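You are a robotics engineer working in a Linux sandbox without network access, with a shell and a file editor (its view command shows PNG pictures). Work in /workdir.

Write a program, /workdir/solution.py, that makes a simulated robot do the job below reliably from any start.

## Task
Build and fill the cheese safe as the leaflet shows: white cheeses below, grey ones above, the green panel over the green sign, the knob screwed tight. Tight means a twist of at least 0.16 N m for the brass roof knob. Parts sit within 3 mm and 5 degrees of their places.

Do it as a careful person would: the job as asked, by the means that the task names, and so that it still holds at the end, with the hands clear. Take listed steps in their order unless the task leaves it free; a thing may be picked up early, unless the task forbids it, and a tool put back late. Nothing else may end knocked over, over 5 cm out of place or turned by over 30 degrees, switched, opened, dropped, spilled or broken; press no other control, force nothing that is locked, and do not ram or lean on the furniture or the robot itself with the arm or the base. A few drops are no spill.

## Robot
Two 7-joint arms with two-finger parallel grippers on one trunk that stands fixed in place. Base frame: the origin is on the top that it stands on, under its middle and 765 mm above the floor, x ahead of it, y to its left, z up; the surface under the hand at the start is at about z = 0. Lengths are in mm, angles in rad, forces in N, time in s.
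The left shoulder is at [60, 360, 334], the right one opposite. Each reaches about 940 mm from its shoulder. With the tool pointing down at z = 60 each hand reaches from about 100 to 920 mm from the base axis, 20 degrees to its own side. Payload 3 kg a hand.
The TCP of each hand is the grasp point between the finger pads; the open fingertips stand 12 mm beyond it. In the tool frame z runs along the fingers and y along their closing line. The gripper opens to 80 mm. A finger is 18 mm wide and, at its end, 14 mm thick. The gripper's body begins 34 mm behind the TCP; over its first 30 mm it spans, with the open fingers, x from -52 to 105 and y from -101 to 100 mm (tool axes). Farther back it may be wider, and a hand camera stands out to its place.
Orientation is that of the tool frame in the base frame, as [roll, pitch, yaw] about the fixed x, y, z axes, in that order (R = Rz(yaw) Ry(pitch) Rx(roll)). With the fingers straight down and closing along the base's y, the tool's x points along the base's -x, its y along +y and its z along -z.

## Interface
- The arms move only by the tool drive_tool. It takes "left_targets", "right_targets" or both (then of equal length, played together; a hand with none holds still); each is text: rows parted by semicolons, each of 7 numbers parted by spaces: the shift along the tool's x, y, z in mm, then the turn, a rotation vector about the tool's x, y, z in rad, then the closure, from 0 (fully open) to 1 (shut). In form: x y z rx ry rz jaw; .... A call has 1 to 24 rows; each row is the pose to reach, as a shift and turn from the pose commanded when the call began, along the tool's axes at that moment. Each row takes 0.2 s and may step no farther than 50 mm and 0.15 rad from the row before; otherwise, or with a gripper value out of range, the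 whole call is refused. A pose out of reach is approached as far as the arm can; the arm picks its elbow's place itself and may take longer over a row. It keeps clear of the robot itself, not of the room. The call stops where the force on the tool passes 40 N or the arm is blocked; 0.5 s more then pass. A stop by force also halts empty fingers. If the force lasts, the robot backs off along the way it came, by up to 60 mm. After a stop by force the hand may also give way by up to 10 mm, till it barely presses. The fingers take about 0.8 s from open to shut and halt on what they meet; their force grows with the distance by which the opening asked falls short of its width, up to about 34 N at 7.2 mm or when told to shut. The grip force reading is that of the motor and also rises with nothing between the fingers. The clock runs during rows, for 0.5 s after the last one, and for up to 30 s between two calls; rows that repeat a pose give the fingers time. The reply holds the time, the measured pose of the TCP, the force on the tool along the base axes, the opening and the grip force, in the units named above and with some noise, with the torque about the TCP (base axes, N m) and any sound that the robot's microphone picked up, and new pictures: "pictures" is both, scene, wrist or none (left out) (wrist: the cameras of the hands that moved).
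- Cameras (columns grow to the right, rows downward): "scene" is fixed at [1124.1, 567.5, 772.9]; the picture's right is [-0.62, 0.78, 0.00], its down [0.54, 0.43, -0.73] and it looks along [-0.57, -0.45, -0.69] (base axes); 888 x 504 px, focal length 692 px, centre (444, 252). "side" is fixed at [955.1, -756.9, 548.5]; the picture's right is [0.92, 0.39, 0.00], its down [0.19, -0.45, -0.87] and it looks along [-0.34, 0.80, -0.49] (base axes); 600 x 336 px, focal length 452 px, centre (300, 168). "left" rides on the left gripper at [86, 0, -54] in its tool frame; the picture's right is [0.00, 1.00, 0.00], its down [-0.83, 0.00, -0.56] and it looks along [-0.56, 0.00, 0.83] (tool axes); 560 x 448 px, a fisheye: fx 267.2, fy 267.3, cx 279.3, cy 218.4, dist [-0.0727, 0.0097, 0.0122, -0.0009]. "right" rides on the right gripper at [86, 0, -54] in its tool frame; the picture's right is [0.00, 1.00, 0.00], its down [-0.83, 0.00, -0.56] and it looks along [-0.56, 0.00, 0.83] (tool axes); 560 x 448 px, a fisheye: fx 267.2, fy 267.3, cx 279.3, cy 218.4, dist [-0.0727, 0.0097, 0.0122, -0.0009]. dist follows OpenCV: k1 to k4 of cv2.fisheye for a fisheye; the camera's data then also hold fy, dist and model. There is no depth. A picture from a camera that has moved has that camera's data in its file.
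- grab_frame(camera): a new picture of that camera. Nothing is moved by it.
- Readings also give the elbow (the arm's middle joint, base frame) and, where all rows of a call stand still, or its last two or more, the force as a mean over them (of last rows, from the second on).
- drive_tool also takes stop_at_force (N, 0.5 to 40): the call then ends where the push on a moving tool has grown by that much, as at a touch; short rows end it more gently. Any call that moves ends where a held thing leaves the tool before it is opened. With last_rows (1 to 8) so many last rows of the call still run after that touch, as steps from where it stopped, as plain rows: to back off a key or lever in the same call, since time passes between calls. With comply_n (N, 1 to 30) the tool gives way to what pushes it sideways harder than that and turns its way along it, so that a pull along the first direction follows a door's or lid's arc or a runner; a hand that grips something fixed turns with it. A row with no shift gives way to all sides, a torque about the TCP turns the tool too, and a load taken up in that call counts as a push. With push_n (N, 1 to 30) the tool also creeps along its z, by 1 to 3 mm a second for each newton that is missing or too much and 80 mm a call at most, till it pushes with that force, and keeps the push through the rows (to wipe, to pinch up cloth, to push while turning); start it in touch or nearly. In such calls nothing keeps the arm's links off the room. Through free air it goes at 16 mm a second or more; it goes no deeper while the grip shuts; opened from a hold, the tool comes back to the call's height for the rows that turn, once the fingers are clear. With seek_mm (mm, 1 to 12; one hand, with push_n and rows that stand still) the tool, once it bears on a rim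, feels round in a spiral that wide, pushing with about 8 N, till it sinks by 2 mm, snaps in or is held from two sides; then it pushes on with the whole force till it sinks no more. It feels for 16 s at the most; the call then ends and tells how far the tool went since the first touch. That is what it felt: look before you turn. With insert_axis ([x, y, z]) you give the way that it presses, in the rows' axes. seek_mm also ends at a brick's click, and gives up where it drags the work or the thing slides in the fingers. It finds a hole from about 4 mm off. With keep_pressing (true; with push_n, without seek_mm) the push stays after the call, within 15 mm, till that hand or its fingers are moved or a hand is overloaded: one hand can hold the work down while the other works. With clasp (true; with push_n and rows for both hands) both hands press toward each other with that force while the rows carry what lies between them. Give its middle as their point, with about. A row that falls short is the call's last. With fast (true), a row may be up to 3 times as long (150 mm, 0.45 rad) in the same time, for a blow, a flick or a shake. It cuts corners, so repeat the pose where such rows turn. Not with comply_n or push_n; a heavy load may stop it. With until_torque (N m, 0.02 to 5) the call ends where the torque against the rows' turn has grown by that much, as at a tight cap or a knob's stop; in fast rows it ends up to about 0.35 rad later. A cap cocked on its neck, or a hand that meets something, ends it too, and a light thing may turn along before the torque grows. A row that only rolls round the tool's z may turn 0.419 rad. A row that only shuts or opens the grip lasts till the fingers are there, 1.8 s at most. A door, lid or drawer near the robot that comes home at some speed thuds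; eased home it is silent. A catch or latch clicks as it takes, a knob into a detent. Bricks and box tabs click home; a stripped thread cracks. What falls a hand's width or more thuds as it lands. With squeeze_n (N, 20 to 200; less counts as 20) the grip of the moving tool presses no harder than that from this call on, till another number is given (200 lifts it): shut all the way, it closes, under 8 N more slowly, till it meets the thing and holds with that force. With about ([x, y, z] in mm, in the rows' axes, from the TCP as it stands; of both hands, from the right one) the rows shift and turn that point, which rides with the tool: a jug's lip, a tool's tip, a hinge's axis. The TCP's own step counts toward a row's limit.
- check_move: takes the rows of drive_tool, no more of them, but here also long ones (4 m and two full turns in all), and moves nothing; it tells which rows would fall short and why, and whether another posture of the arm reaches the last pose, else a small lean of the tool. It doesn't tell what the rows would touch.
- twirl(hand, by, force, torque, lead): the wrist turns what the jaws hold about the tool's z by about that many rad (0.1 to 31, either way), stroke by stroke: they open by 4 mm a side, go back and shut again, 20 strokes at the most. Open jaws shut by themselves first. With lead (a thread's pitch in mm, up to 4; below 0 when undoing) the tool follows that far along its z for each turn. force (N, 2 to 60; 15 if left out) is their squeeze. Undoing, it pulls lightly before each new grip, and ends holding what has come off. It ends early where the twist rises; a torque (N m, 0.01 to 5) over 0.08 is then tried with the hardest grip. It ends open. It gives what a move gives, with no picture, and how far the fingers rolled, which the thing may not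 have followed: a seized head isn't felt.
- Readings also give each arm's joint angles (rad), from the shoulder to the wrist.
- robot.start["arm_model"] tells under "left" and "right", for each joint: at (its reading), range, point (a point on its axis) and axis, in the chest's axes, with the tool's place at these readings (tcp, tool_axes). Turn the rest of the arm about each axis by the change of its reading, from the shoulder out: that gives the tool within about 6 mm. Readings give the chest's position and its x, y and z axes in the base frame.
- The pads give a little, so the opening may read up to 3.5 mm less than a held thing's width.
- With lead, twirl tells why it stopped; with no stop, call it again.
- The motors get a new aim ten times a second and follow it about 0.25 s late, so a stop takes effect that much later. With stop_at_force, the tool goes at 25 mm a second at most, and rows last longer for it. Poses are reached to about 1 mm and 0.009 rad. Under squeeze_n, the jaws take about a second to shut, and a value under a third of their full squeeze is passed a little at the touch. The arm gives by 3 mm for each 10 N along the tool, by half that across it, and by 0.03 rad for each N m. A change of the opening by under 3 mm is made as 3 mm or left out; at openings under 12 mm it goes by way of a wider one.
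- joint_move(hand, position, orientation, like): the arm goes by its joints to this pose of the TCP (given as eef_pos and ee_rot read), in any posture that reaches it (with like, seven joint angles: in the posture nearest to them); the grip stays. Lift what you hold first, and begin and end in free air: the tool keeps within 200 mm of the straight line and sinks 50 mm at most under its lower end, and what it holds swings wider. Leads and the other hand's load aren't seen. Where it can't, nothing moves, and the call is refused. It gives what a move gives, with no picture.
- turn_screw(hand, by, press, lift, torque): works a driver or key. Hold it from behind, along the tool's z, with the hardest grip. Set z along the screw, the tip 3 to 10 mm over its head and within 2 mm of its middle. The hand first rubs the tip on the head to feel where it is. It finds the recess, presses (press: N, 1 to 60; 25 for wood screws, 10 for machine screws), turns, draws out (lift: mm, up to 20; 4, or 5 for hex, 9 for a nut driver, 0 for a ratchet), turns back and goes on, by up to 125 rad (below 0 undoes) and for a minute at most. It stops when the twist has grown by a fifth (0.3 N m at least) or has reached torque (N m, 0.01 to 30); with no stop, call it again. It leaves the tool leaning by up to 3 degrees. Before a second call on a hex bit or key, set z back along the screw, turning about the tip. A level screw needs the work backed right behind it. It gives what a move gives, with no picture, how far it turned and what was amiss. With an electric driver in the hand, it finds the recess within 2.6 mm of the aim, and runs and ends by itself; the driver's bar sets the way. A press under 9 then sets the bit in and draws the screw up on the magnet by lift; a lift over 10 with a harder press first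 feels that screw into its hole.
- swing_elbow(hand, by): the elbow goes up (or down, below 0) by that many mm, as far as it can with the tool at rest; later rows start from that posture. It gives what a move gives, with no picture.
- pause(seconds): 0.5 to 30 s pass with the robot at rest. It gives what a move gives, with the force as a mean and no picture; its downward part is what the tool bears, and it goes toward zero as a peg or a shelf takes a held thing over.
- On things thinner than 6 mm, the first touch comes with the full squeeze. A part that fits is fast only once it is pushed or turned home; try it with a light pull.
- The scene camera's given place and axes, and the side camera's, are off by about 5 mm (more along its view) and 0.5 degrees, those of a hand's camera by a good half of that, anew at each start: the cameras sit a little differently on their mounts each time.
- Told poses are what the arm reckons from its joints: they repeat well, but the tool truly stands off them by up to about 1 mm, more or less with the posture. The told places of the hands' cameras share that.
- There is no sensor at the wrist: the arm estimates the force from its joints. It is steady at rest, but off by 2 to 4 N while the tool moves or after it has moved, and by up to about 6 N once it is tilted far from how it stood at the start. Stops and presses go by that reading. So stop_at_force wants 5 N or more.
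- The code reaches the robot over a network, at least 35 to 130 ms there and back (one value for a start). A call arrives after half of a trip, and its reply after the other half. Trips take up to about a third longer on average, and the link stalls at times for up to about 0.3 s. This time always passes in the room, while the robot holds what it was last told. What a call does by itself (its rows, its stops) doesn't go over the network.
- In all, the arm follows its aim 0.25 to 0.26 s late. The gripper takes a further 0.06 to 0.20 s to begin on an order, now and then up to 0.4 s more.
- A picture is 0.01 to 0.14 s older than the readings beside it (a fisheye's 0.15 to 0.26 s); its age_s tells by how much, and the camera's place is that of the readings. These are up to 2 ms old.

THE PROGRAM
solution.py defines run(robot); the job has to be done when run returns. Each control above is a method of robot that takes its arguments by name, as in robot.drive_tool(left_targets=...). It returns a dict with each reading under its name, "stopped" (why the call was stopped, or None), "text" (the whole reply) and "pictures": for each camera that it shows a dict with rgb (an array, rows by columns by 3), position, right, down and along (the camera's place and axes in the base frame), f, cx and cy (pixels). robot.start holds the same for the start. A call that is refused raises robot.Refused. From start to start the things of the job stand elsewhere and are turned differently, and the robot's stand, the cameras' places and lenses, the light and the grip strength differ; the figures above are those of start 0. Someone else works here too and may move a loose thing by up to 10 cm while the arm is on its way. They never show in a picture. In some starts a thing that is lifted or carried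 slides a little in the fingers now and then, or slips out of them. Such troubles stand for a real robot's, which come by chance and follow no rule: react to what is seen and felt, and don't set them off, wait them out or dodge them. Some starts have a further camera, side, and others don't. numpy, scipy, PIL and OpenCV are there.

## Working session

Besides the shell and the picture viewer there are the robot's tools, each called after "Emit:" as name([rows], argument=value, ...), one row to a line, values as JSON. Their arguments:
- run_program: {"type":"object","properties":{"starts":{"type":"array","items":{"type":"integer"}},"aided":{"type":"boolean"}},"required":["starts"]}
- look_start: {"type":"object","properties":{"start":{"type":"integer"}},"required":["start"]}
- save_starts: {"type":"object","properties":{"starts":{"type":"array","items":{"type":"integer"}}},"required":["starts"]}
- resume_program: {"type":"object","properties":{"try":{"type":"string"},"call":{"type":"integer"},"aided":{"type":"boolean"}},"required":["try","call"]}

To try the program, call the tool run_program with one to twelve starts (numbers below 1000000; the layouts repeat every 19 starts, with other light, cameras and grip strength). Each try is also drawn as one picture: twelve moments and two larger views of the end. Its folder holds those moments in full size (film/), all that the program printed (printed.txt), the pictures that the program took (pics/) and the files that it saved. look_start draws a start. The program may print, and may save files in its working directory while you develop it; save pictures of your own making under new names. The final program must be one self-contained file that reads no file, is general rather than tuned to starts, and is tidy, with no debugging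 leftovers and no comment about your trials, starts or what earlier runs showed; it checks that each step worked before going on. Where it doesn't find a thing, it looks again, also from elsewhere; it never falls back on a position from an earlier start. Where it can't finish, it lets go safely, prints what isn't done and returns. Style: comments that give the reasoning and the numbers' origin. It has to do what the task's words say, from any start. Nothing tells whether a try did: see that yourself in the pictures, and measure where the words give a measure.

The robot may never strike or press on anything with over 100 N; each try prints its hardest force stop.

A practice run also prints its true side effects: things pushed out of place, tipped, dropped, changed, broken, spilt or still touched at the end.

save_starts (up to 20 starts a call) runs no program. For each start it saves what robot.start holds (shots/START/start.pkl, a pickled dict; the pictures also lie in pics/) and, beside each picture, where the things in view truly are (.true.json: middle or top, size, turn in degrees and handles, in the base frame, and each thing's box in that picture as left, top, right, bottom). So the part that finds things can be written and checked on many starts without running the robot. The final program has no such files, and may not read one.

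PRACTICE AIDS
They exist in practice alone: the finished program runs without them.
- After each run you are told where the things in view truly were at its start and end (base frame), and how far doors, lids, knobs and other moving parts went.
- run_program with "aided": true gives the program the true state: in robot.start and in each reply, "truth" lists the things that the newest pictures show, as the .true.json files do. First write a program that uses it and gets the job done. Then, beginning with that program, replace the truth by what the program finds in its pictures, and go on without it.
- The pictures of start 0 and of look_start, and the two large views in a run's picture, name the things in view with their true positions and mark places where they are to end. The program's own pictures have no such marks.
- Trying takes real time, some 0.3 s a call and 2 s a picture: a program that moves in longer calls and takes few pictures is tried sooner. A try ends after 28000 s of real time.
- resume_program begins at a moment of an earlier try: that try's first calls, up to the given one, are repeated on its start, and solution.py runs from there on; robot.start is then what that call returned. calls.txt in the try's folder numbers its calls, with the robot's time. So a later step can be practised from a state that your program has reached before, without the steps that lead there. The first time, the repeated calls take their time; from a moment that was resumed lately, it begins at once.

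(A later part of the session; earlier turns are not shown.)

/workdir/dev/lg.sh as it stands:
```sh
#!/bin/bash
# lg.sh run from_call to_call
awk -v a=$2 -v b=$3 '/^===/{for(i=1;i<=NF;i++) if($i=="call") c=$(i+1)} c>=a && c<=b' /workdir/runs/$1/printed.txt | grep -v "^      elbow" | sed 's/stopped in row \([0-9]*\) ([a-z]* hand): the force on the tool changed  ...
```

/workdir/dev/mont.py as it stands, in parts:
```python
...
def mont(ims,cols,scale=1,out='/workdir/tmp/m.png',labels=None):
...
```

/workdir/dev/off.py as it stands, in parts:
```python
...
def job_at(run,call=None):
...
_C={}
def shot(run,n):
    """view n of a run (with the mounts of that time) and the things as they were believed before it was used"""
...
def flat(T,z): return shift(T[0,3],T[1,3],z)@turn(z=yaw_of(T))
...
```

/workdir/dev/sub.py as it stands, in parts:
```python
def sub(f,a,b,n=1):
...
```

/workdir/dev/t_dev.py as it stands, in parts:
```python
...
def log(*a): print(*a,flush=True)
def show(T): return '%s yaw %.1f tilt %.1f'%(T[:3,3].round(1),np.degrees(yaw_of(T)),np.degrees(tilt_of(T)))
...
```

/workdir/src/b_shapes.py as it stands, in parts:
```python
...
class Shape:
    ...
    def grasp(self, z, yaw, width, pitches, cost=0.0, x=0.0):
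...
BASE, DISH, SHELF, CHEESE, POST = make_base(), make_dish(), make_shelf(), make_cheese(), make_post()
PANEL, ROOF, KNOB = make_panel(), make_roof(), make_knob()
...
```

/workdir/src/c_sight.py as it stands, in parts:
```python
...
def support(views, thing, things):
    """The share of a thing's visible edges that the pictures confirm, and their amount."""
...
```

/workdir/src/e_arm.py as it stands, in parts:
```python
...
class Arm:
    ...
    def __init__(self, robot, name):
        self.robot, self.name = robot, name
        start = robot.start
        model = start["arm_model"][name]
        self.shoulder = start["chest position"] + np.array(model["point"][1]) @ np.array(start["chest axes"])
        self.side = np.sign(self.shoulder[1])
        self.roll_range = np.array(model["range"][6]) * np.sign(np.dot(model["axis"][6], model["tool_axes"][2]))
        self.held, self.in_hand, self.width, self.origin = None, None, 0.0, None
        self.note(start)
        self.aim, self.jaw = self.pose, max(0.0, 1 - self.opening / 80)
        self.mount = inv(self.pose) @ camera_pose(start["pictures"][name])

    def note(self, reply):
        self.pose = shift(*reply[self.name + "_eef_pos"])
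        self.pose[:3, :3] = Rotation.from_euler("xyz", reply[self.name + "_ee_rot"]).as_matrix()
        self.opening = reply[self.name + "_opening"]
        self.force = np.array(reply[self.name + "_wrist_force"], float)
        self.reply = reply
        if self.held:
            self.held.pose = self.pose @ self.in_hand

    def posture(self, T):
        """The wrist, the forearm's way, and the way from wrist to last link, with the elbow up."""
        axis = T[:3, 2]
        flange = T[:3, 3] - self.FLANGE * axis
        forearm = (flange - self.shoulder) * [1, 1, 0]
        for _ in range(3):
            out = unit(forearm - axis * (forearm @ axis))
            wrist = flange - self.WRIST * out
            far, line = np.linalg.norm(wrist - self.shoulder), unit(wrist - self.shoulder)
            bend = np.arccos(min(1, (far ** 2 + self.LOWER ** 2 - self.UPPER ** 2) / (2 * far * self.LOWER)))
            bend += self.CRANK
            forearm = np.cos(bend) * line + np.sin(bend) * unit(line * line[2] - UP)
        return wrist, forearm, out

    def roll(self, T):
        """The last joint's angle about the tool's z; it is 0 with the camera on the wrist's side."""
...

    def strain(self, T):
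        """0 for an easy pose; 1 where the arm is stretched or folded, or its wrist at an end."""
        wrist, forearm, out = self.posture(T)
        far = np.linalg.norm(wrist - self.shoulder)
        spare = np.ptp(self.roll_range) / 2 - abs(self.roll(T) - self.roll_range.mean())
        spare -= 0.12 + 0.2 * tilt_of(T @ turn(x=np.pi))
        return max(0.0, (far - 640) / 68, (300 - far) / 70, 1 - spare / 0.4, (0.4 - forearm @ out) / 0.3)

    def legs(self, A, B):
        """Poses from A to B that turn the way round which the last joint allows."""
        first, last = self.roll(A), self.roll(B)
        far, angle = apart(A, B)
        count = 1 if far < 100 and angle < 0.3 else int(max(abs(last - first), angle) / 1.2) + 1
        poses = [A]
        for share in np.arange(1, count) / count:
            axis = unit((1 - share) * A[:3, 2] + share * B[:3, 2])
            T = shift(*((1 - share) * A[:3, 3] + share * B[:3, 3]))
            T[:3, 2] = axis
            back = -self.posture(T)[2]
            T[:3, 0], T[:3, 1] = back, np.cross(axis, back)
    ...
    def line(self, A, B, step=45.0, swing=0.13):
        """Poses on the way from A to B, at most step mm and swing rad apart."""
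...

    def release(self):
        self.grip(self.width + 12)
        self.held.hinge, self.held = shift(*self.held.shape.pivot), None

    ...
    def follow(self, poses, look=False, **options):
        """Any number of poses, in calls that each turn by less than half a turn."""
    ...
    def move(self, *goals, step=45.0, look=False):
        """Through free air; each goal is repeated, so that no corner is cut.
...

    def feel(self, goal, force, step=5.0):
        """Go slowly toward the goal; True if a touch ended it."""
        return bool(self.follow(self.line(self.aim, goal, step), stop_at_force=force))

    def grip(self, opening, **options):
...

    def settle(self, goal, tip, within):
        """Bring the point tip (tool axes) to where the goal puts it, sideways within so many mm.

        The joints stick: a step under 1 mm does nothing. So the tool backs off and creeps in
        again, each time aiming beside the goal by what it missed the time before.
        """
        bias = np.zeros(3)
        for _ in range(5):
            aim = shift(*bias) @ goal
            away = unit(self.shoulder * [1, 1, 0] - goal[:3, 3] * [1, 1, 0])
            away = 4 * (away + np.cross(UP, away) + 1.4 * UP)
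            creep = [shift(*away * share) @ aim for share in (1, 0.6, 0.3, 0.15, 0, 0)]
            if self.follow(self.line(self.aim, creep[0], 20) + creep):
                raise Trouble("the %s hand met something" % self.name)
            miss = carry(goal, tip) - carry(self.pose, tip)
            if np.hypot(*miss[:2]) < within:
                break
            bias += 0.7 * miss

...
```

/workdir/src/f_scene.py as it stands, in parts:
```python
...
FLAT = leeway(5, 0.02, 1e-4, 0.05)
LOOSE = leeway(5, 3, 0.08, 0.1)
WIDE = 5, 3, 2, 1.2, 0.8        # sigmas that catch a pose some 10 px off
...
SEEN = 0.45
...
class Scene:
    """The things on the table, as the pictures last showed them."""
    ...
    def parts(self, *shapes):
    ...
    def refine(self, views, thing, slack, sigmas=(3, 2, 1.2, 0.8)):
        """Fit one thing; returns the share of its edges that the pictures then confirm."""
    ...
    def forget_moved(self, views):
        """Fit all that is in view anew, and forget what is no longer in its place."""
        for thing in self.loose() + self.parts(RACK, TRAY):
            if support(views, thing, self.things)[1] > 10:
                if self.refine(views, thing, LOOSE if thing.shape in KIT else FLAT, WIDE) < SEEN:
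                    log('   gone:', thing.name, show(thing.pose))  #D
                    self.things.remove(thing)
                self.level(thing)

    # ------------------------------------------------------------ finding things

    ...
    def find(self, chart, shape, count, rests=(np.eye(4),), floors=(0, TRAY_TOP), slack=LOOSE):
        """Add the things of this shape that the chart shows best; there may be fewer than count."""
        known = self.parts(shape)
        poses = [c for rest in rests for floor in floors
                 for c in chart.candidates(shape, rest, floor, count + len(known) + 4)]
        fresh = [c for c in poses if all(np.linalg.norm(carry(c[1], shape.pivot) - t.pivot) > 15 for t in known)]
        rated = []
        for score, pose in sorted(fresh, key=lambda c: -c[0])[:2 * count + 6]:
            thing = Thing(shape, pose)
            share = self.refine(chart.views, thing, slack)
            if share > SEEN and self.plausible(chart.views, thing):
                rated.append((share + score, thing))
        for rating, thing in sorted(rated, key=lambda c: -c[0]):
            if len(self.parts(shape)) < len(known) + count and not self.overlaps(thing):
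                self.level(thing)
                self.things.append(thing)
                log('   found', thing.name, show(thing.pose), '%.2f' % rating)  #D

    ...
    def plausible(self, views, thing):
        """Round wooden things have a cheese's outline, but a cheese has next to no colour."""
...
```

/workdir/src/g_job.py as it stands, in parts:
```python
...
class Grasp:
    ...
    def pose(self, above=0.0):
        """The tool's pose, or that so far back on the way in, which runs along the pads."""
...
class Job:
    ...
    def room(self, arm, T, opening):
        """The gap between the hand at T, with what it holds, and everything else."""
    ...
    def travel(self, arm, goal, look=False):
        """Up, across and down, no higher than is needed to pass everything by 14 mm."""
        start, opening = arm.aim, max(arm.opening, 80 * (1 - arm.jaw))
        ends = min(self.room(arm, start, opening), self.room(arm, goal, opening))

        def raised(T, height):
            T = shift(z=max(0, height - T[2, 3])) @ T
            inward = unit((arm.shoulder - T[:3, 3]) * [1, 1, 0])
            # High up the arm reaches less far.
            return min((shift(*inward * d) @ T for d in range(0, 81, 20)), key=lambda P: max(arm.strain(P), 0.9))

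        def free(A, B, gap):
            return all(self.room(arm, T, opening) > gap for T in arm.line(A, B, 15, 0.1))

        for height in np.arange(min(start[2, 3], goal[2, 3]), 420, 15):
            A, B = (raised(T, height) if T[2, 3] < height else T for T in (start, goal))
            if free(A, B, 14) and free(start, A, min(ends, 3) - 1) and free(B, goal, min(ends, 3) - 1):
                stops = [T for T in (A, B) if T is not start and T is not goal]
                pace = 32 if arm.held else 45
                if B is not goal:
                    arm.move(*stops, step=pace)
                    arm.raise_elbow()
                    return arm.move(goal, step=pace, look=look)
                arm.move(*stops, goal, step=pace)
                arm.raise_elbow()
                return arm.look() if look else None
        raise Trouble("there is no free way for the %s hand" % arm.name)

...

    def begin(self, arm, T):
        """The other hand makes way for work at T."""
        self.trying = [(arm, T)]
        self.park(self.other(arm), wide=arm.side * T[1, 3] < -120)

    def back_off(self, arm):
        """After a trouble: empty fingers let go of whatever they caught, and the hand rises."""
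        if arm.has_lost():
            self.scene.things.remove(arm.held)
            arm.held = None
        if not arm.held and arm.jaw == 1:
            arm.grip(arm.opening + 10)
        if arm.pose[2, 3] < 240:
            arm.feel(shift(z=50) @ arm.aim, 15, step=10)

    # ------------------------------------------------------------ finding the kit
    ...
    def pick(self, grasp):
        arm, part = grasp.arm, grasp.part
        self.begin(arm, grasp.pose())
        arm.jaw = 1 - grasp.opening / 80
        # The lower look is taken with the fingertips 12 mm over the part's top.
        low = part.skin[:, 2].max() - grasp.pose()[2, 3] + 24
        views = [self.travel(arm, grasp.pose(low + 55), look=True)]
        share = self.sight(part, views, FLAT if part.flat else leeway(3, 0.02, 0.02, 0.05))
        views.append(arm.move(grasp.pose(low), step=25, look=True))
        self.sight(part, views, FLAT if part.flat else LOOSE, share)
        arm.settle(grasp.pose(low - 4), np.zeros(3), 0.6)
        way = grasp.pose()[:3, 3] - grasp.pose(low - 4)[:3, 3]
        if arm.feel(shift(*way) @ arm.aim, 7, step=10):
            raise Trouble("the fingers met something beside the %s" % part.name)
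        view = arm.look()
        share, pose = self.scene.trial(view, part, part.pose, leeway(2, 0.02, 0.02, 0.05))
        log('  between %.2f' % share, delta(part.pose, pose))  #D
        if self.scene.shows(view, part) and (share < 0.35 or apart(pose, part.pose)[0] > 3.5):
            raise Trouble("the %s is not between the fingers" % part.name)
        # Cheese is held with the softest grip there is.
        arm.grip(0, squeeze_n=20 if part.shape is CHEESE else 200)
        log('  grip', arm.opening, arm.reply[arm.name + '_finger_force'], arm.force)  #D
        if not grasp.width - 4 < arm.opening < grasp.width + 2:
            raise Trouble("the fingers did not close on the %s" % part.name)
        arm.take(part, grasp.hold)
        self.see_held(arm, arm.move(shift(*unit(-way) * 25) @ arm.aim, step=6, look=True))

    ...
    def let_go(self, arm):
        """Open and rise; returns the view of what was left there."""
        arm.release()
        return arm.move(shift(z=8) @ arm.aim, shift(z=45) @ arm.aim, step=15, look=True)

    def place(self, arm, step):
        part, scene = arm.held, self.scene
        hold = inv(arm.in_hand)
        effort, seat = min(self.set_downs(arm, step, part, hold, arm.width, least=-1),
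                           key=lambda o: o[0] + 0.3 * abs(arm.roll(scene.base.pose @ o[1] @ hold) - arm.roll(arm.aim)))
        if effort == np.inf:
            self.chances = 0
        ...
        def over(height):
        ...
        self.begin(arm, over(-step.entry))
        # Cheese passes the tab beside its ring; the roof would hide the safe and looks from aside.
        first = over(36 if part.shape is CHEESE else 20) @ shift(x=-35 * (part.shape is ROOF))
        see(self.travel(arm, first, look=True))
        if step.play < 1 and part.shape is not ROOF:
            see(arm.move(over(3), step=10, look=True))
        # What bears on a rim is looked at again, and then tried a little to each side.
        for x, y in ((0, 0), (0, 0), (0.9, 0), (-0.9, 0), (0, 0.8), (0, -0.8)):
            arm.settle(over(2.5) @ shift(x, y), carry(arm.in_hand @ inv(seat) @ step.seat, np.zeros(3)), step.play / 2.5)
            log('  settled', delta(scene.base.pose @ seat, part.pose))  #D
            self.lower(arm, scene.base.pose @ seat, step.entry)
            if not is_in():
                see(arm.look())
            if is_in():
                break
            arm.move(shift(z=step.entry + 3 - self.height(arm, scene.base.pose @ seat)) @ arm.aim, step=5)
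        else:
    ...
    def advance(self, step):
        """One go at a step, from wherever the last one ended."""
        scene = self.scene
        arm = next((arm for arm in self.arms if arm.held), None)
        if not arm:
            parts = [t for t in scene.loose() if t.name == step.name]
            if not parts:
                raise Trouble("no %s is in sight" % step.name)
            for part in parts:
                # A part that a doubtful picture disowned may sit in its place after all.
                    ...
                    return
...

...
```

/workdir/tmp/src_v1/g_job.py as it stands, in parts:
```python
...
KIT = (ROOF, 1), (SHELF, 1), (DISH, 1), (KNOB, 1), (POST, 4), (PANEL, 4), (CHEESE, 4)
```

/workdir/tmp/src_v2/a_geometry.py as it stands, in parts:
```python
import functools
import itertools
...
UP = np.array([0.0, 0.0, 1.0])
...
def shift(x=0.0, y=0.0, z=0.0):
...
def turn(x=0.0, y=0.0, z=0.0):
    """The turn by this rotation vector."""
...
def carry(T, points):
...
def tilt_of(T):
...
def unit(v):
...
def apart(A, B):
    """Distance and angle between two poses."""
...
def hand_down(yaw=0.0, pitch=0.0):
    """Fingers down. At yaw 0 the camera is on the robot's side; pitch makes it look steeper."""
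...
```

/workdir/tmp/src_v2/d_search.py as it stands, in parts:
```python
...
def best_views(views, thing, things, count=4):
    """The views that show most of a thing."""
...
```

```bash
cd /workdir; cat > tmp/t.py <<'E'
exec(open('/workdir/dev/off.py').read())
run='024_start42'
ims=[];L=[]
for n in (63,68,86,90,103,173,178,181,186):
    try: v,T=shot(run,n)
    except Exception as e: print(n,e); continue
    ims.append(v.rgb[...,::-1].astype(np.uint8)); L.append(n)
mont(ims,3,0.85,labels=L)
D=_C[run][2]; print([ (s['n'],s['cam'][0]) for s in D['shots'] if 178<s['n']<232])
E
python tmp/t.py; sed -n 86,93p runs/024_start42/calls.txt; sed -n 172,180p runs/024_start42/calls.txt
```

```text
181 list index out of range
186 list index out of range
[(183, 'r'), (185, 'r'), (187, 'r'), (189, 'r'), (192, 'l'), (194, 'l'), (196, 'l'), (199, 'r'), (201, 'r'), (203, 'r'), (206, 'l'), (208, 'l'), (210, 'l'), (212, 'l'), (216, 'r'), (218, 'r'), (220, 'r'), (222, 'r'), (225, 'l'), (227, 'l'), (229, 'l'), (231, 'l')]
86 187.9 s drive_tool
87 189.5 s drive_tool
88 191.7 s drive_tool
89 195.1 s drive_tool
90 196.5 s drive_tool
91 198.9 s drive_tool
92 200.5 s drive_tool
93 203.1 s drive_tool
172 380.9 s drive_tool
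173 382.9 s drive_tool
174 384.7 s drive_tool
175 386.5 s drive_tool
176 387.9 s drive_tool
177 388.9 s drive_tool
178 391.0 s drive_tool
179 393.8 s drive_tool
180 398.9 s drive_tool
```

View /workdir/tmp/m.png

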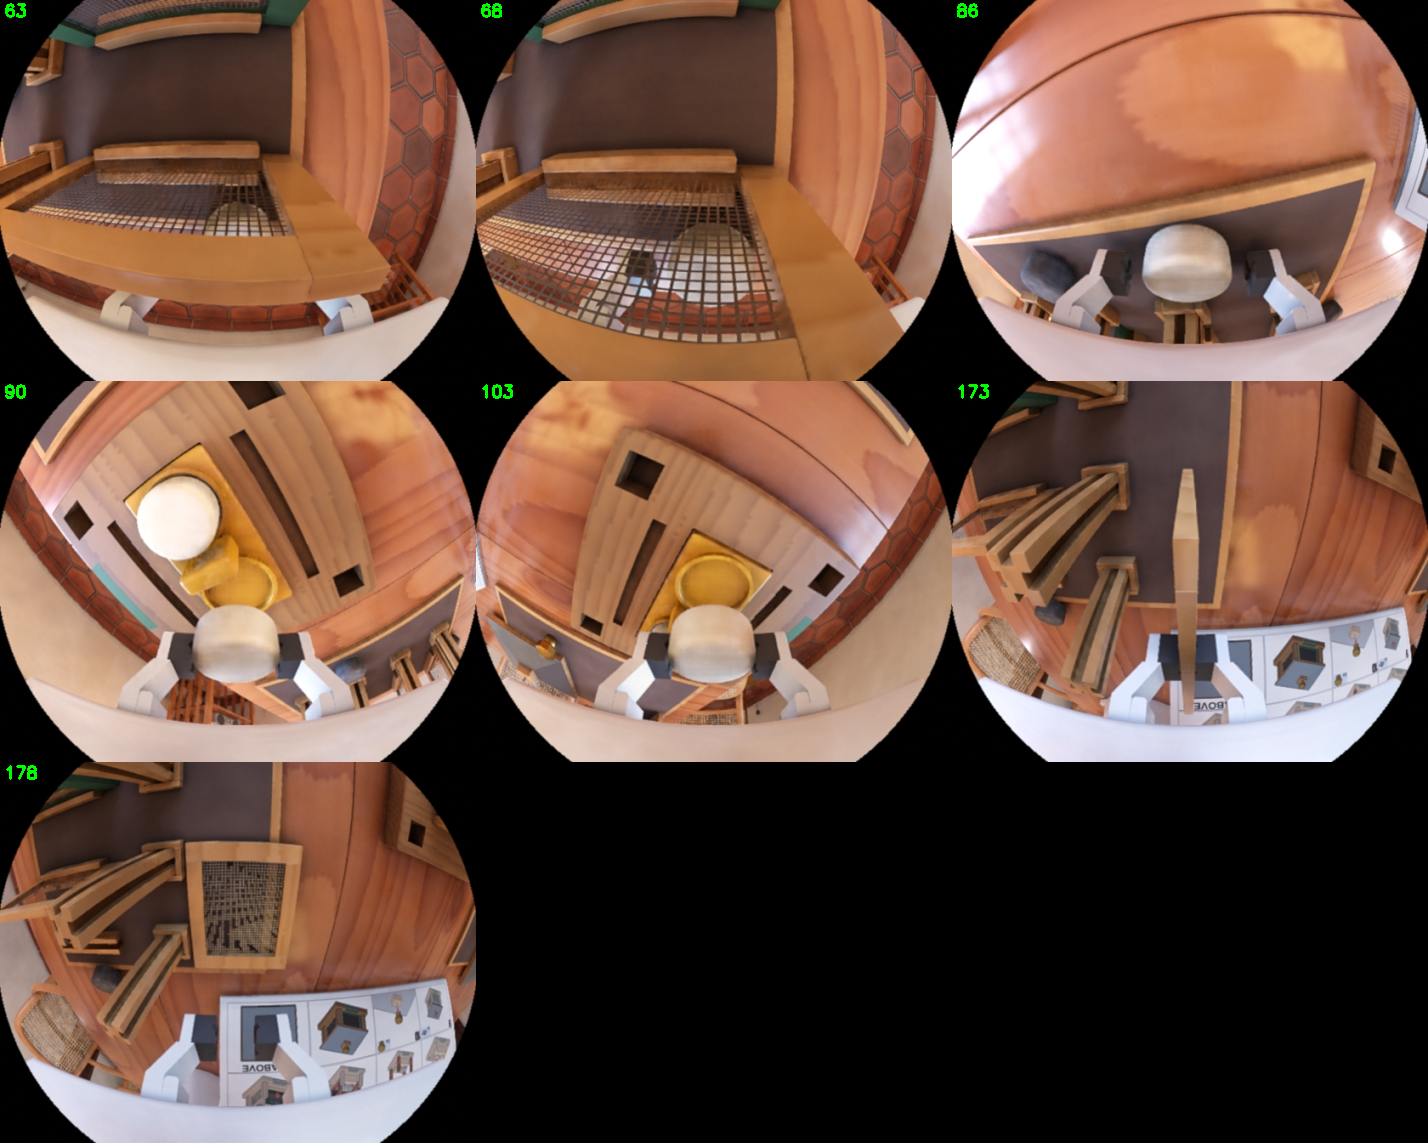

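```bash
cd /workdir; bash dev/lg.sh 024_start42 261 999 170 | grep -v "held\|safe 0\|look 0\|between\|settled\|touch r\|down:\|grip " | head -70
```

```text
=== advance post call 268 t 586 real 705
plan post for seat left [604.5 306.7 8.] yaw -1.2 tilt 0.0 hand 6.] yaw -1.2 tilt 0.0 open 38 cost 0.3
 check 0.88 free 0.88 [0.3 -0.4 0.2] [0.1 -0.5 0.4]
=== advance post call 291 t 634 real 765
plan post for seat left [684.5 304.7 8.] yaw -2.2 tilt 0.0 hand 6.] yaw -2.2 tilt 0.0 open 38 cost 0.3
 check 0.87 free 0.86 [-0.8 -0.4 0.2] [-0.1 0.3 0.2]
=== advance post call 313 t 677 real 827
plan post for seat left [444.9 309.2 9.5] yaw 88.9 tilt 10.8 hand .8] yaw -91.1 tilt 4.2 open 38 cost 0.9
 check 0.75 free 0.75 [-0.2 -1. -0.] [-0.2 0.2 0.1]
=== advance plain panel call 335 t 724 real 891
plan plain panel for seat left [686.8 408.6 8.] yaw 88.5 tilt 0.0 hand .5] yaw -91.5 tilt 0.0 open 22 cost 0.4
 check 0.85 free 0.85 [-1. 0.6 0.9] [0.4 1.1 -0.3]
=== advance plain panel call 357 t 769 real 954
plan plain panel for seat left [527.3 412.6 8.] yaw 88.8 tilt 0.0 hand .5] yaw -91.2 tilt 0.0 open 22 cost 0.4
 check 0.82 free 0.83 [-1.2 2.4 1.3] [0.8 0.7 0.5]
=== advance plain panel call 379 t 817 real 1018
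plan plain panel for seat right [613.2 -394.9 1.9] yaw -0.9 tilt 8.7 hand 8.4] yaw -0.9 tilt 8.7 open 22 cost 1.2
plain panel: the plain panel is not where it was; looking again.
=== take_stock call 382 t 824 real 1024
=== advance plain panel call 398 t 851 real 1053
plan plain panel for seat right [618.9 -395.2 1.] yaw -0.7 tilt 14.0 hand 9] yaw 179.3 tilt 14.0 open 22 cost 2.3
plain panel: the plain panel is not where it was; looking again.
=== take_stock call 402 t 866 real 1064
 gone: plain panel [624.6 -394.1 3.5] yaw -1.0 tilt 18.5
 tried [0.27 0.32 0.18 0.36]
 found panel [598.8 -355.3 2.] yaw 1.4 tilt 5.9 0.86
=== advance plain panel call 417 t 895 real 1097
plan plain panel for seat right [598.8 -355.3 2.] yaw 1.4 tilt 5.9 hand 89.1] yaw 1.4 tilt 5.9 open 22 cost 1.3
plain panel: the plain panel is not where it was; looking again.
=== take_stock call 420 t 907 real 1106
 gone: green panel [607.5 409.8 10.1] yaw 84.9 tilt 2.9
 gone: plain panel [610.7 -362.7 1.2] yaw 3.9 tilt 19.0
 tried [0.37 0.21 0.23 0.65 0.34]
 found panel [612.3 -395.3 0.9] yaw -0.9 tilt 8.9 0.93
=== advance plain panel call 436 t 933 real 1140
plan plain panel for seat right [612.3 -395.3 0.9] yaw -0.9 tilt 8.9 hand 3] yaw 177.9 tilt 19.3 open 22 cost 3.5
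plain panel: the fingers did not close on the plain panel; looking again.
=== take_stock call 447 t 961 real 1162
=== advance plain panel call 467 t 997 real 1195
plan plain panel for seat right [620. -395.4 1.5] yaw -0.3 tilt 14.2 hand 6.4] yaw 1.5 tilt 22.4 open 22 cost 7.0
plain panel: the plain panel is not where it was; looking again.
=== take_stock call 471 t 1009 real 1205
 gone: plain panel [640.4 -400.2 -1.3] yaw -4.5 tilt 24.5
 tried [0.3 0.3 0.18 0.39]
 found panel [598.7 -355.8 1.5] yaw -178.9 tilt 5.4 0.85
=== advance plain panel call 485 t 1035 real 1234
plan plain panel for seat right [598.7 -355.8 1.5] yaw -178.9 tilt 5.4 hand 6] yaw -178.9 tilt 5.4 open 22 cost 1.8
plain panel: the plain panel is not where it was; looking again.
=== take_stock call 489 t 1052 real 1247
 gone: plain panel [584.8 -364.2 -9.8] yaw -177.8 tilt 8.8
 tried [0.39 0.23 0.3 0.35]
 found panel [618.3 -395.1 5.] yaw -0.6 tilt 9.8 0.92
=== advance plain panel call 508 t 1087 real 1285
plan plain panel for seat right [618.3 -395.1 5.] yaw -0.6 tilt 9.8 hand .2] yaw 179.4 tilt 9.8 open 22 cost 9.9
=== take_stock call 518 t 1114 real 1306
=== advance plain panel call 536 t 1149 real 1339
plan plain panel for seat right [596. -399. -7.6] yaw -1.8 tilt 18.7 hand .3] yaw -1.8 tilt 18.7 open 22 cost 2.4
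plain panel: the plain panel is not where it was; looking again.
=== take_stock call 539 t 1158 real 1346
=== advance plain panel call 553 t 1184 real 1372
plan plain panel for seat right [595. -396.8 -1.6] yaw -2.7 tilt 25.9 hand 2] yaw 177.3 tilt 25.9 open 22 cost 3.5
plain panel: the plain panel is not where it was; looking again.
=== take_stock call 558 t 1200 real 1386
 gone: green panel [609.7 408.4 9.2] yaw 84.8 tilt 5.2
 gone: plain panel [583.6 -393.5 -23.9] yaw -8.8 tilt 21.2
 tried [0.39 0.24 0.29 0.66 0.33]
 found panel [613.8 -387.8 0.] yaw -0.9 tilt 0.0 0.93
=== advance plain panel call 577 t 1235 real 1422
plan plain panel for seat right [613.8 -387.8 0.] yaw -0.9 tilt 0.0 hand 7.5] yaw -0.9 tilt 0.0 open 22 cost 8.2
plain panel: the plain panel is not where it was; looking again.
```

```bash
cd /workdir; cat dev/allplans.py; time python dev/allplans.py 4 17 18 12 2>&1 | cut -c1-170 | head -60
```

```text
exec(open('/workdir/dev/off.py').read())
log=lambda *a:None
for n in map(int,sys.argv[1:]):
    job=layout(n); t0=time.time(); row=[]
    for step in job.steps:
        for k in range(4):
            parts=[t for t in job.scene.loose() if t.name==step.name]
            g=job.plan(parts,step)
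            if g: break
            t1=time.time(); g=job.plan_room(parts)
            if not g: break
            a=g.arm; a.held,a.in_hand,a.width,a.aim=g.part,inv(g.hold),g.width,g.pose(); was=g.part.pivot[:2]
            try: goal=job.spare_place(a)
            except Trouble as e: row.append(str(e)); g=None; a.held=None; break
            row.append('ROOM for %s: %s %s p%.0f %s -> %s (%.0fs)'%(step.name,a.name,g.part.name,np.degrees(tilt_of(g.pose()@turn(x=np.pi))),was.round(),goal[:3,3].round(),time.time()-t1)); g.part.pose=goal; a.held=None; g=None
        if g is None: row.append('**%s NONE %s**'%(step.name,[p.pivot[:2] for p in parts])); p=parts[0]; seat=step.seat
        else:
            p=g.part; c,seat=min(job.set_downs(g.arm,step,p,g.hold,g.width),key=lambda o:o[0])
            things=[t for t in job.scene.things if t is not p]
            gap=min(gap_to(hand_points(g.arm,g.pose(z),g.opening),things) for z in (0,15,35,60,90))
            if gap<3.5 or g.arm.strain(g.pose())>.7: row.append('%s:%s p%.0f g%.1f s%.1f e%.0f'%(step.name[:7],g.arm.name[0],np.degrees(tilt_of(g.pose()@turn(x=np.pi))),gap,g.arm.strain(g.pose()),c))
        p.seat=seat; p.pose=job.scene.base.pose@seat
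    print(n,'%.0fs'%(time.time()-t0),' | '.join(row),flush=True)
4 11s 
17 23s ROOM for white cheese: left post p0 [605. 306.] -> [714. 168.   0.] (8s)
18 12s 
12 22s ROOM for grey cheese: left plain panel p0 [447. 413.] -> [602. 248.   8.] (7s) | grey ch:l p45 g2.2 s0.0 e2
real	1m10.231s
user	1m9.637s
sys	0m0.153s
```

```bash
cd /workdir; for f in runs/0{1[5-9],2}*/printed.txt; do awk -v f=$(basename $(dirname $f)) '/^=== advance/{p=$3" "$4} /^plan/{pl=$0; sub(/.*hand/,"",pl)} /SLID/{ s=$0; gsub(/[][]/," ",s); split(s,a," "); if (a[5]>2.5 || a[5]<-2.5 || a[3]>2.5 || a[3]<-2.5) print f,p,"SLID",a[3],a[5],pl} /slipped out/ && !/^done/{print f,p,"OUT",pl}' $f; done | sed 's/  */ /g' | cut -c1-110
```

```text
021_start21 grey cheese OUT 5] yaw -75.1 tilt 45.0 open 56 cost 6.9
021_start21 green panel OUT .5] yaw -91.1 tilt 0.0 open 22 cost 0.4
021_start28 white cheese OUT 5] yaw -45.0 tilt 38.0 open 56 cost 6.2
021_start28 grey cheese OUT ] yaw -105.0 tilt 45.0 open 56 cost 6.7
021_start28 grey cheese OUT 5] yaw -75.0 tilt 45.0 open 56 cost 6.7
024_start38 white cheese OUT .5] yaw -15.0 tilt 0.0 open 56 cost 2.1
024_start38 roof call SLID -0.9 3.6 .3] yaw -4.4 tilt 10.7 open 49.6 cost 2.0
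024_start40 white cheese SLID -0.3 2.7 ] yaw -105.0 tilt 45.0 open 56 cost 6.7
024_start40 grey cheese SLID -3.2 1.6 5] yaw -75.0 tilt 45.0 open 56 cost 6.9
024_start41 white cheese SLID -2.7 3.8 5] yaw -45.0 tilt 30.0 open 56 cost 6.0
```

```bash
cd /workdir; ls runs | tr '\n' ' '; echo; for f in runs/02*/printed.txt; do r=$(basename $(dirname $f)); echo "$r: $(awk '/^=== advance/{p=substr($3,1,2) substr($4,1,2)} /SLID/{ s=$0; gsub(/[][]/," ",s); split(s,a," "); m=sqrt(a[3]^2+a[5]^2); if (m>1.9) printf "%s:%.0f ",p,m} /slipped out/ && !/^done/{printf "%s:OUT ",p}' $f)"; done; bash dev/lg.sh 024_start38 45 100 190 | head -40
```

```text
002_start0 003_start0 004_start0 005_start0 006_start19 006_start20 007_start19 007_start20 008_start21 008_start22 008_start23 008_start24 008_start25 008_start26 008_start27 008_start28 008_start29 009_start21 010_start21 011_start21 012_start21 013_start21 014_start21 015_start21 016_start21 017_start21 018_start20 018_start24 018_start30 019_start24 020_start24 021_start20 021_start21 021_start28 021_start31 021_start32 021_start33 022_start0 023_start0 024_start34 024_start35 024_start36 024_start37 024_start38 024_start39 024_start40 024_start41 024_start42 024_start43 024_start47 024_start50 
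020_start24: 
021_start20: 
021_start21: grch:OUT grpa:OUT 
021_start28: whch:OUT grch:OUT grch:OUT plpa:2 
021_start31: 
021_start32: 
021_start33: 
022_start0: 
023_start0: 
024_start34: plpa:2 
024_start35: grch:2 
024_start36: 
024_start37: 
024_start38: dica:2 whch:OUT roca:4 
024_start39: whch:3 
024_start40: whch:3 grch:4 grch:2 
024_start41: whch:5 grch:2 
024_start42: 
024_start43: 
024_start47: grch:2 plpa:2 grpa:2 
024_start50: 
=== advance white cheese call 50 t 117 real 175
plan white cheese for seat left [727.1 244.9 8.] yaw -0.0 tilt 0.0 hand .5] yaw -15.0 tilt 0.0 open 56 cost 2.1
 look 0.86 [0.2 -0.3 0.] [-0. -0. -0.]
 look 0.73 [0.4 -0.1 0.] [-0. -0. -0.]
 between 0.86 [0.5 -0.1 0.] [-0.4 -1.4 0.]
 grip 38.5 17.2 [-0.2 -1.2 0.2]
 held 0.78 [-0.5 0.6 -0.] [-0. -0. 0.] 
 stop: stopped in row 7 (left hand): the held thing left the tool; the commanded pose is now the measured one short [134.6 149.5 0.8] [0.2 -0.4 48.] F [-0.3 -1.4 -0.5] T [0.27, -0.04, -0.01]
white cheese: the white cheese slipped out of the fingers; looking again.
=== take_stock call 63 t 142 real 204
 tried [0.45]
 found cheese [705. 214.6 8.] yaw 0.0 tilt 0.0 1.52
=== advance white cheese call 79 t 171 real 238
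plan white cheese for seat left [705. 214.6 8.] yaw 0.0 tilt 0.0 hand .5] yaw -45.0 tilt 0.0 open 56 cost 1.9
 look 0.91 [0.7 -0.6 0.] [-0. -0. -0.]
 look 0.81 [0.2 -0.3 0.] [-0. -0. -0.]
 between 0.78 [0.9 -0.7 0.] [-1.4 -1.5 -0.]
 grip 38.5 18.8 [0.3 -1.1 -0.7]
 held 0.62 [-0.2 0.7 -0.3] [0. -1.8 0.] SLID 0.69
 held 0.81 [0.1 0.1 -0.] [-0. -0. -0.] 
 safe 0.79 [-0.4 -0.1 0.5] [0.2 -0.1 -0.1]
 settled [-0.5 -0. 6.5] [0.1 0.1 -0.1]
 down: h 0.3 [0.6 -1.2 -0.4]
 safe 0.80 [-0.4 -0.4 -0.5] [-0. 0. -0.]
 check 0.89 free 0.90 [-0.2 0.9 0.1] [0.2 0. 0.]
=== advance white cheese call 95 t 208 real 282
plan white cheese for seat left [523.7 247.4 8.] yaw -0.0 tilt 0.0 hand] yaw -120.0 tilt 45.0 open 56 cost 6.7
 look 0.93 [0.3 -0.7 -0.] [-0. 0. 0.]
 look 0.92 [0.1 -0.1 -0.] [-0. -0. 0.]
 between 0.89 [-0.3 -0.2 -0.] [0.3 -0.1 -0.]
 grip 38.5 19.3 [-0.9 -0.7 1.7]
 held 0.81 [-0.6 0.7 -0.] [0. 0. 0.] 
 held 0.73 [-0.1 0. 0.] [0. 0. 0.] 
 safe 0.76 [-0.6 1.6 -0.3] [-0.3 0.1 0.2]
 settled [-0.6 0. 6.4] [0.2 -0.3 0.2]
 down: h 0.7 [2.2 -1.4 -2.]
 safe 0.73 [0. -0.1 -0.1] [-0.1 0. -0.1]
 check 0.91 free 0.91 [0.3 -0.9 -0.4] [0.2 -0.7 -0.]
```

```bash
cd /workdir; cat > tmp/t.py <<'E'
exec(open('/workdir/dev/off.py').read())
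run='024_start42'
for ns in ((120,122,124),(165,173),(178,),(192,194,196)):
    V=[shot(run,n)[0] for n in ns]; T=shot(run,124)[1]
    sc=Scene(); sc.things=T
    for p in [t for t in T if t.shape is POST]:
        s=sc.refine(V,p,LOOSE,WIDE); print(ns,show(p.pose),'%.2f'%s)
# false panels
job,D=job_at(run,210)
V=[shot(run,n)[0] for n in (199,201,203,206,208,210)]
sc=job.scene
for p in sc.parts(PANEL,POST):
    P=p.pose; a=sc.refine(V,p,LOOSE); q=p.pose; p.pose=flat(P,8 if P[2,3]>4 else 0); b=sc.refine(V,p,FLAT); print(p.name,show(q),'%.2f flat %.2f'%(a,b),[round(float(support([v],p,sc.things)[0]),2) for v in best_views(V,p,sc.things)])
E
python tmp/t.py; bash dev/lg.sh 024_start36 0 106 200 | grep -n "stop" | cut -c1-200
```

```text
(120, 122, 124) [445.8 308.9   7.7] yaw -0.9 tilt 0.8 0.83
(120, 122, 124) [524.8 307.4   7.7] yaw -0.8 tilt 0.3 0.81
(120, 122, 124) [604.8 305.9   8.1] yaw -0.8 tilt 0.2 0.78
(120, 122, 124) [684.5 303.7   8.6] yaw -1.1 tilt 0.5 0.73
(165, 173) [444.6 309.2   8.2] yaw -2.0 tilt 0.2 0.75
(165, 173) [524.2 308.2   8.3] yaw -1.7 tilt 0.4 0.81
(165, 173) [604.6 305.7   7.9] yaw -1.0 tilt 0.1 0.84
(165, 173) [685.8 303.    7.5] yaw -2.7 tilt 0.5 0.77
(178,) [446.9 311.3   9.7] yaw -7.3 tilt 2.5 0.30
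(178,) [526.  311.6   7.1] yaw 3.4 tilt 1.1 0.32
(178,) [602.5 301.    9.4] yaw -11.6 tilt 2.4 0.43
(178,) [685.1 304.    8. ] yaw -8.4 tilt 0.0 0.00
(192, 194, 196) [450.  305.   11.4] yaw -1.1 tilt 5.4 0.41
(192, 194, 196) [523.9 305.4   9.8] yaw -3.6 tilt 4.7 0.42
(192, 194, 196) [605.1 306.9   8.2] yaw -0.6 tilt 0.4 0.78
(192, 194, 196) [684.5 305.3   8.5] yaw -2.9 tilt 0.3 0.74
post [524.7 307.1   9.8] yaw -2.0 tilt 10.8 0.77 flat 0.38 [0.2, 0.25, 0.38, 0.73]
plain panel [525.6 411.8   7.8] yaw 88.8 tilt 0.7 0.69 flat 0.70 [0.71, 0.74, 0.61, 0.62]
post [605.2 304.7   8.1] yaw -1.0 tilt 0.9 0.78 flat 0.77 [0.75, 0.76, 0.79, 0.66]
green panel [607.1 409.3   7.5] yaw 88.6 tilt 0.6 0.70 flat 0.70 [0.61, 0.81, 0.6]
post [684.  304.8   8.3] yaw -1.9 tilt 0.2 0.76 flat 0.76 [0.68, 0.74, 0.81, 0.72]
plain panel [686.5 408.5   8.4] yaw 88.7 tilt 0.2 0.75 flat 0.74 [0.68, 0.79, 0.7]
post [444.2 309.4  10.2] yaw 88.1 tilt 10.5 0.75 flat 0.60 [0.51, 0.75, 0.59, 0.43]
plain panel [ 600.6 -362.8    2.6] yaw 1.7 tilt 9.3 0.51 flat 0.52 [0.56, 0.53, 0.42]
26: stop: touch r6 short [-0.5 0.6 4.4] [-0.2 0.1 0.1] F [-0.8 -0.6 1.6] T [0.07, 0.17, 0.14] 
52: stop: touch r5 short [-0.1 0.1 3.7] [0.3 0.3 0.] F [1.4 -1.1 3.3] T [-0.07, -0.01, 0.01] 
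```

```bash
cd /workdir; rm -rf tmp/src_v3; cp -r src tmp/src_v3; cat dev/sub.py; cat > tmp/ed.py <<'E'
exec(open('dev/sub.py').read())
sub('e_arm.py','''        self.held, self.in_hand, self.width, self.origin = None, None, 0.0, None
''','''        self.held, self.in_hand, self.width, self.origin = None, None, 0.0, None
        self.home = [float(angle) for angle in model["at"]]
''')
sub('e_arm.py','''        self.force = np.array(reply[self.name + "_wrist_force"], float)
''','''        self.force = np.array(reply[self.name + "_wrist_force"], float)  #D
''')
sub('e_arm.py','''    def strain(self, T):
        """0 for an easy pose; 1 where the arm is stretched or folded, or its wrist at an end."""
        wrist, forearm, out = self.posture(T)
        far = np.linalg.norm(wrist - self.shoulder)
        spare = np.ptp(self.roll_range) / 2 - abs(self.roll(T) - self.roll_range.mean())
        spare -= 0.12 + 0.2 * tilt_of(T @ turn(x=np.pi))
        return max(0.0, (far - 640) / 68, (300 - far) / 70, 1 - spare / 0.4, (0.4 - forearm @ out) / 0.3)

    def legs(self, A, B):
        """Poses from A to B that turn the way round which the last joint allows."""
        first, last = self.roll(A), self.roll(B)
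        far, angle = apart(A, B)
        count = 1 if far < 100 and angle < 0.3 else int(max(abs(last - first), angle) / 1.2) + 1
        poses = [A]
        for share in np.arange(1, count) / count:
            axis = unit((1 - share) * A[:3, 2] + share * B[:3, 2])
            T = shift(*((1 - share) * A[:3, 3] + share * B[:3, 3]))
            T[:3, 2] = axis
''','''    def wrist_strain(self, T):
        """With the tool in line with the forearm the wrist may flip over, and so it may where
        the forearm has to twist by much more than a right angle."""
        _, forearm, out = self.posture(T)
        twist = np.arccos(np.clip(unit(np.cross(UP, forearm)) @ np.cross(out, T[:3, 2]), -1, 1))
        return max((0.35 - forearm @ out) / 0.17, (twist - 1.2) / 0.9)

    def strain(self, T):
        """0 for an easy pose; 1 where the arm is stretched or folded, or its wrist at an end."""
        far = np.linalg.norm(self.posture(T)[0] - self.shoulder)
        spare = np.ptp(self.roll_range) / 2 - abs(self.roll(T) - self.roll_range.mean())
        spare -= 0.12 + 0.2 * tilt_of(T @ turn(x=np.pi))
        return max(0.0, (far - 640) / 68, (300 - far) / 70, 1 - spare / 0.4, self.wrist_strain(T))

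    def legs(self, A, B):
        """Poses from A to B that turn the way round which the last joint allows.
        On the way the fingers do not lean outward, where they would line up with the forearm."""
        first, last = self.roll(A), self.roll(B)
        far, angle = apart(A, B)
        count = 1 if far < 100 and angle < 0.3 else int(max(abs(last - first), angle) / 1.2) + 1
        count = max(count, 2) if A[:3, 2] @ B[:3, 2] < np.cos(0.4) else count
        poses = [A]
        for share in np.arange(1, count) / count:
            T = shift(*((1 - share) * A[:3, 3] + share * B[:3, 3]))
            axis, inward = (1 - share) * A[:3, 2] + share * B[:3, 2], self.inward(T)
            T[:3, 2] = axis = unit(axis - inward * min(0, axis @ inward))
''')
sub('e_arm.py','''    def posture(self, T):
''','''    def inward(self, T):
        """The level way from T toward the shoulder."""
        return unit((self.shoulder - T[:3, 3]) * [1, 1, 0])

    def posture(self, T):
''')
sub('e_arm.py','''    def feel(self, goal, force, step=5.0):''','''    def is_flipped(self):
        """Whether the shoulder or the wrist has flipped over, so that posture() no longer holds."""
        joints = self.reply[self.name + "_joint angles"]
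        return abs(joints[2]) > 1.6 or abs(joints[4]) > 2.5 or joints[5] < 0.05

    def unflip(self, goal):
        """Go there by the joints, into the posture of the start."""
        angles = Rotation.from_matrix(goal[:3, :3]).as_euler("xyz")
        log('      unflip from', show(self.pose), np.round(self.reply[self.name + '_joint angles'], 1))  #D
        self.note(self.robot.joint_move(hand=self.name, position=goal[:3, 3].tolist(),
                                        orientation=angles.tolist(), like=self.home))
        log('      unflip to', show(self.pose), np.round(self.reply[self.name + '_joint angles'], 1), self.reply['stopped'], self.reply['clock'])  #D
        self.aim = self.pose

    def feel(self, goal, force, step=5.0):''')
sub('e_arm.py','''    def settle(self, goal, tip, within):
        """Bring the point tip (tool axes) to where the goal puts it, sideways within so many mm.

        The joints stick: a step under 1 mm does nothing. So the tool backs off and creeps in
        again, each time aiming beside the goal by what it missed the time before.
        """
        bias = np.zeros(3)
        for _ in range(5):
            aim = shift(*bias) @ goal
            away = unit(self.shoulder * [1, 1, 0] - goal[:3, 3] * [1, 1, 0])
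            away = 4 * (away + np.cross(UP, away) + 1.4 * UP)
            creep = [shift(*away * share) @ aim for share in (1, 0.6, 0.3, 0.15, 0, 0)]
            if self.follow(self.line(self.aim, creep[0], 20) + creep):
''','''    def settle(self, goal, tip, within, away):
        """Bring the point tip (tool axes) to where the goal puts it, sideways within so many mm.

        The joints stick: a step under 1 mm does nothing. So the tool backs off by away and creeps
        in again, each time aiming beside the goal by what it missed the time before.
        """
        bias = np.zeros(3)
        for _ in range(5):
            creep = [shift(*bias + away * share) @ goal for share in (1, 0.6, 0.3, 0.15, 0, 0)]
            if self.follow(self.line(self.aim, creep[0], 20) + creep, stop_at_force=8):
''')
sub('e_arm.py','''    def release(self):
        self.grip(self.width + 12)
''','''    def release(self, spare):
        self.grip(self.width + spare)
''')
sub('g_job.py','''            inward = unit((arm.shoulder - T[:3, 3]) * [1, 1, 0])
            # High up the arm reaches less far.
            return min((shift(*inward * d) @ T for d in range(0, 81, 20)), key=lambda P: max(arm.strain(P), 0.9))

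        def free(A, B, gap):
            return all(self.room(arm, T, opening) > gap for T in arm.line(A, B, 15, 0.1))
''','''            # High up the arm reaches less far.
            return min((shift(*arm.inward(T) * d) @ T for d in range(0, 81, 20)), key=lambda P: max(arm.strain(P), 0.9))

        def free(A, B, gap):
            return all(self.room(arm, T, opening) > gap for T in arm.line(A, B, 15, 0.1))

        def easy(A, B):
            strains = [arm.wrist_strain(T) for T in [A] + arm.line(A, B)]
            return max(strains) < max(0.5, strains[0], strains[-1]) + 0.01
''')
sub('g_job.py','''            if free(A, B, 14) and free(start''','''            if easy(A, B) and free(A, B, 14) and free(start''')
sub('g_job.py','''    def begin(self, arm, T):
        """The other hand makes way for work at T."""
        self.trying = [(arm, T)]
''','''    def straighten(self, arm):
        """A move by the joints may sink by 50 mm and swings the hand about, so it is made high
        over the arm's own side, or as near to there as the flipped arm still gets."""
        if arm.is_flipped():
            high = shift(480, arm.side * 400, 380) @ hand_down()
            with contextlib.suppress(Trouble):
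                arm.move(shift(z=max(0, 320 - arm.aim[2, 3])) @ arm.aim, high, step=25)
            arm.unflip(high)

    def settle(self, arm, goal, tip, within):
        """The arm creeps in from above and from the side that has the most room. All joints have
        to move for that, so the side is one between the ways toward and round the shoulder."""
        sides = [carry(turn(z=k * np.pi / 4), 5.7 * arm.inward(goal)) for k in (1, 3, 5, 7)]
        ways = [5.6 * UP + share * side for share in (1, 0.3) for side in sides]
        arm.settle(goal, tip, within, max(ways, key=lambda way: min(3, self.room(arm, shift(*way) @ goal, arm.opening))))

    def begin(self, arm, T):
        """The other hand makes way for work at T."""
        self.trying = [(arm, T)]
''')
sub('g_job.py','''        if arm.pose[2, 3] < 240:
            arm.feel(shift(z=50) @ arm.aim, 15, step=10)
''','''        if arm.pose[2, 3] < 240 and not arm.is_flipped():
            arm.feel(shift(z=50) @ arm.aim, 15, step=10)
        self.straighten(arm)
''')
sub('g_job.py','''        arm.settle(grasp.pose(low - 4), np.zeros(3), 0.6)''','''        self.settle(arm, grasp.pose(low - 4), np.zeros(3), 0.6)''')
sub('g_job.py','''            arm.settle(over(2.5) @''','''            self.settle(arm, over(2.5) @''')
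sub('g_job.py','''        """Open and rise; returns the view of what was left there."""
        arm.release()
        return arm.move(shift(z=8) @ arm.aim, shift(z=45) @ arm.aim, step=15, look=True)
''','''        """Open and rise; returns the view of what was left there."""
        if arm.held.shape is PANEL:
            # On its edge a panel tips over from 3.6 degrees on. Fingers that open by only 3 mm
            # a side catch it at 2.3 degrees; they wait till it has stopped rocking.
            arm.release(6.5)
            arm.follow([arm.aim] * 8 + arm.line(arm.aim, shift(z=21) @ arm.aim, 3))
            return arm.move(shift(z=24) @ arm.aim, step=12, look=True)
        arm.release(12)
        return arm.move(shift(z=8) @ arm.aim, shift(z=45) @ arm.aim, step=15, look=True)
''')
sub('g_job.py','''        if not arm:
            parts = [t''','''        if not arm:
            for arm in self.arms:
                self.straighten(arm)
            parts = [t''')
sub('a_geometry.py','import functools','import contextlib\nimport functools')
# scene
sub('f_scene.py','''            if support(views, thing, self.things)[1] > 10:
                if self.refine(views, thing, LOOSE if thing.shape in KIT else FLAT, WIDE) < SEEN:
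''','''            if support(views, thing, self.things)[1] > 10:
                share, upright = self.refine(views, thing, FLAT, WIDE), thing.pose
                # It counts as leaning only if that fits clearly better.
                leaning = self.refine(views, thing, LOOSE, WIDE) - 0.05 * thing.flat if thing.shape in KIT else 0
                thing.pose = upright if share > leaning else thing.pose
                if max(share, leaning) < SEEN:
''')
sub('f_scene.py','''            if share > SEEN and self.plausible(chart.views, thing):''','''            # Seen from above, a tray's rim confirms up to 55 % of a panel or a post.
            if share > (0.6 if shape in (POST, PANEL) else SEEN) and self.plausible(chart.views, thing):''')
E
python tmp/ed.py; python dev/build.py guard.py t_dev.py; (python dev/allplans.py 0 1 2 3 4 5 6 7 8 > tmp/a.txt 2>&1 &  python dev/allplans.py 9 10 11 12 13 15 16 17 18 > tmp/b.txt 2>&1; wait); cat tmp/a.txt tmp/b.txt | cut -c1-250
```

```text
def sub(f,a,b,n=1):
    f='/workdir/'+f
    s=open(f).read(); assert s.count(a)>=1,(f,a); assert n==0 or s.count(a)==n,('many',f,a,s.count(a)); open(f,'w').write(s.replace(a,b))
1837 lines
0 9s 
1 12s 
2 17s ROOM for grey cheese: left post p0 [445. 310.] -> [698. 232.   8.] (2s)
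3 13s white c:l p45 g3.3 s0.0 e2 | knob:r p1 g3.1 s0.6 e0
4 11s 
5 11s 
6 9s 
7 12s 
8 12s 
9 12s ROOM for knob: right knob p45 [ 530. -166.] -> [ 538. -264.    8.] (0s)
10 13s white c:l p15 g2.8 s0.0 e2 | white c:l p45 g2.2 s0.0 e2 | knob:r p1 g3.3 s0.0 e0
11 10s 
12 21s ROOM for grey cheese: left plain panel p0 [447. 413.] -> [602. 248.   8.] (7s) | grey ch:l p45 g2.2 s0.0 e2
13 21s ROOM for grey cheese: left post p0 [685. 304.] -> [426. 248.   8.] (3s)
15 12s 
16 13s grey ch:l p45 g2.0 s0.0 e2
17 20s ROOM for white cheese: left post p0 [605. 306.] -> [714. 168.   0.] (7s)
18 11s Traceback (most recent call last):
  File "/workdir/tmp/ed.py", line 2, in <module>
    sub('e_arm.py','''        self.held, self.in_hand, self.width, self.origin = None, None, 0.0, None
    ~~~^^^^^^^^^^^^^^^^^^^^^^^^^^^^^^^^^^^^^^^^^^^^^^^^^^^^^^^^^^^^^^^^^^^^^^^^^^^^^^^^^^^^^^^^^^^^^^^
    ''','''        self.held, self.in_hand, self.width, self.origin = None, None, 0.0, None
    ^^^^^^^^^^^^^^^^^^^^^^^^^^^^^^^^^^^^^^^^^^^^^^^^^^^^^^^^^^^^^^^^^^^^^^^^^^^^^^^^^^^^^^^
            self.home = [float(angle) for angle in model["at"]]
            ^^^^^^^^^^^^^^^^^^^^^^^^^^^^^^^^^^^^^^^^^^^^^^^^^^^
    ''')
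    ^^^^
  File "<string>", line 3, in sub
FileNotFoundError: [Errno 2] No such file or directory: '/workdir/e_arm.py'
```

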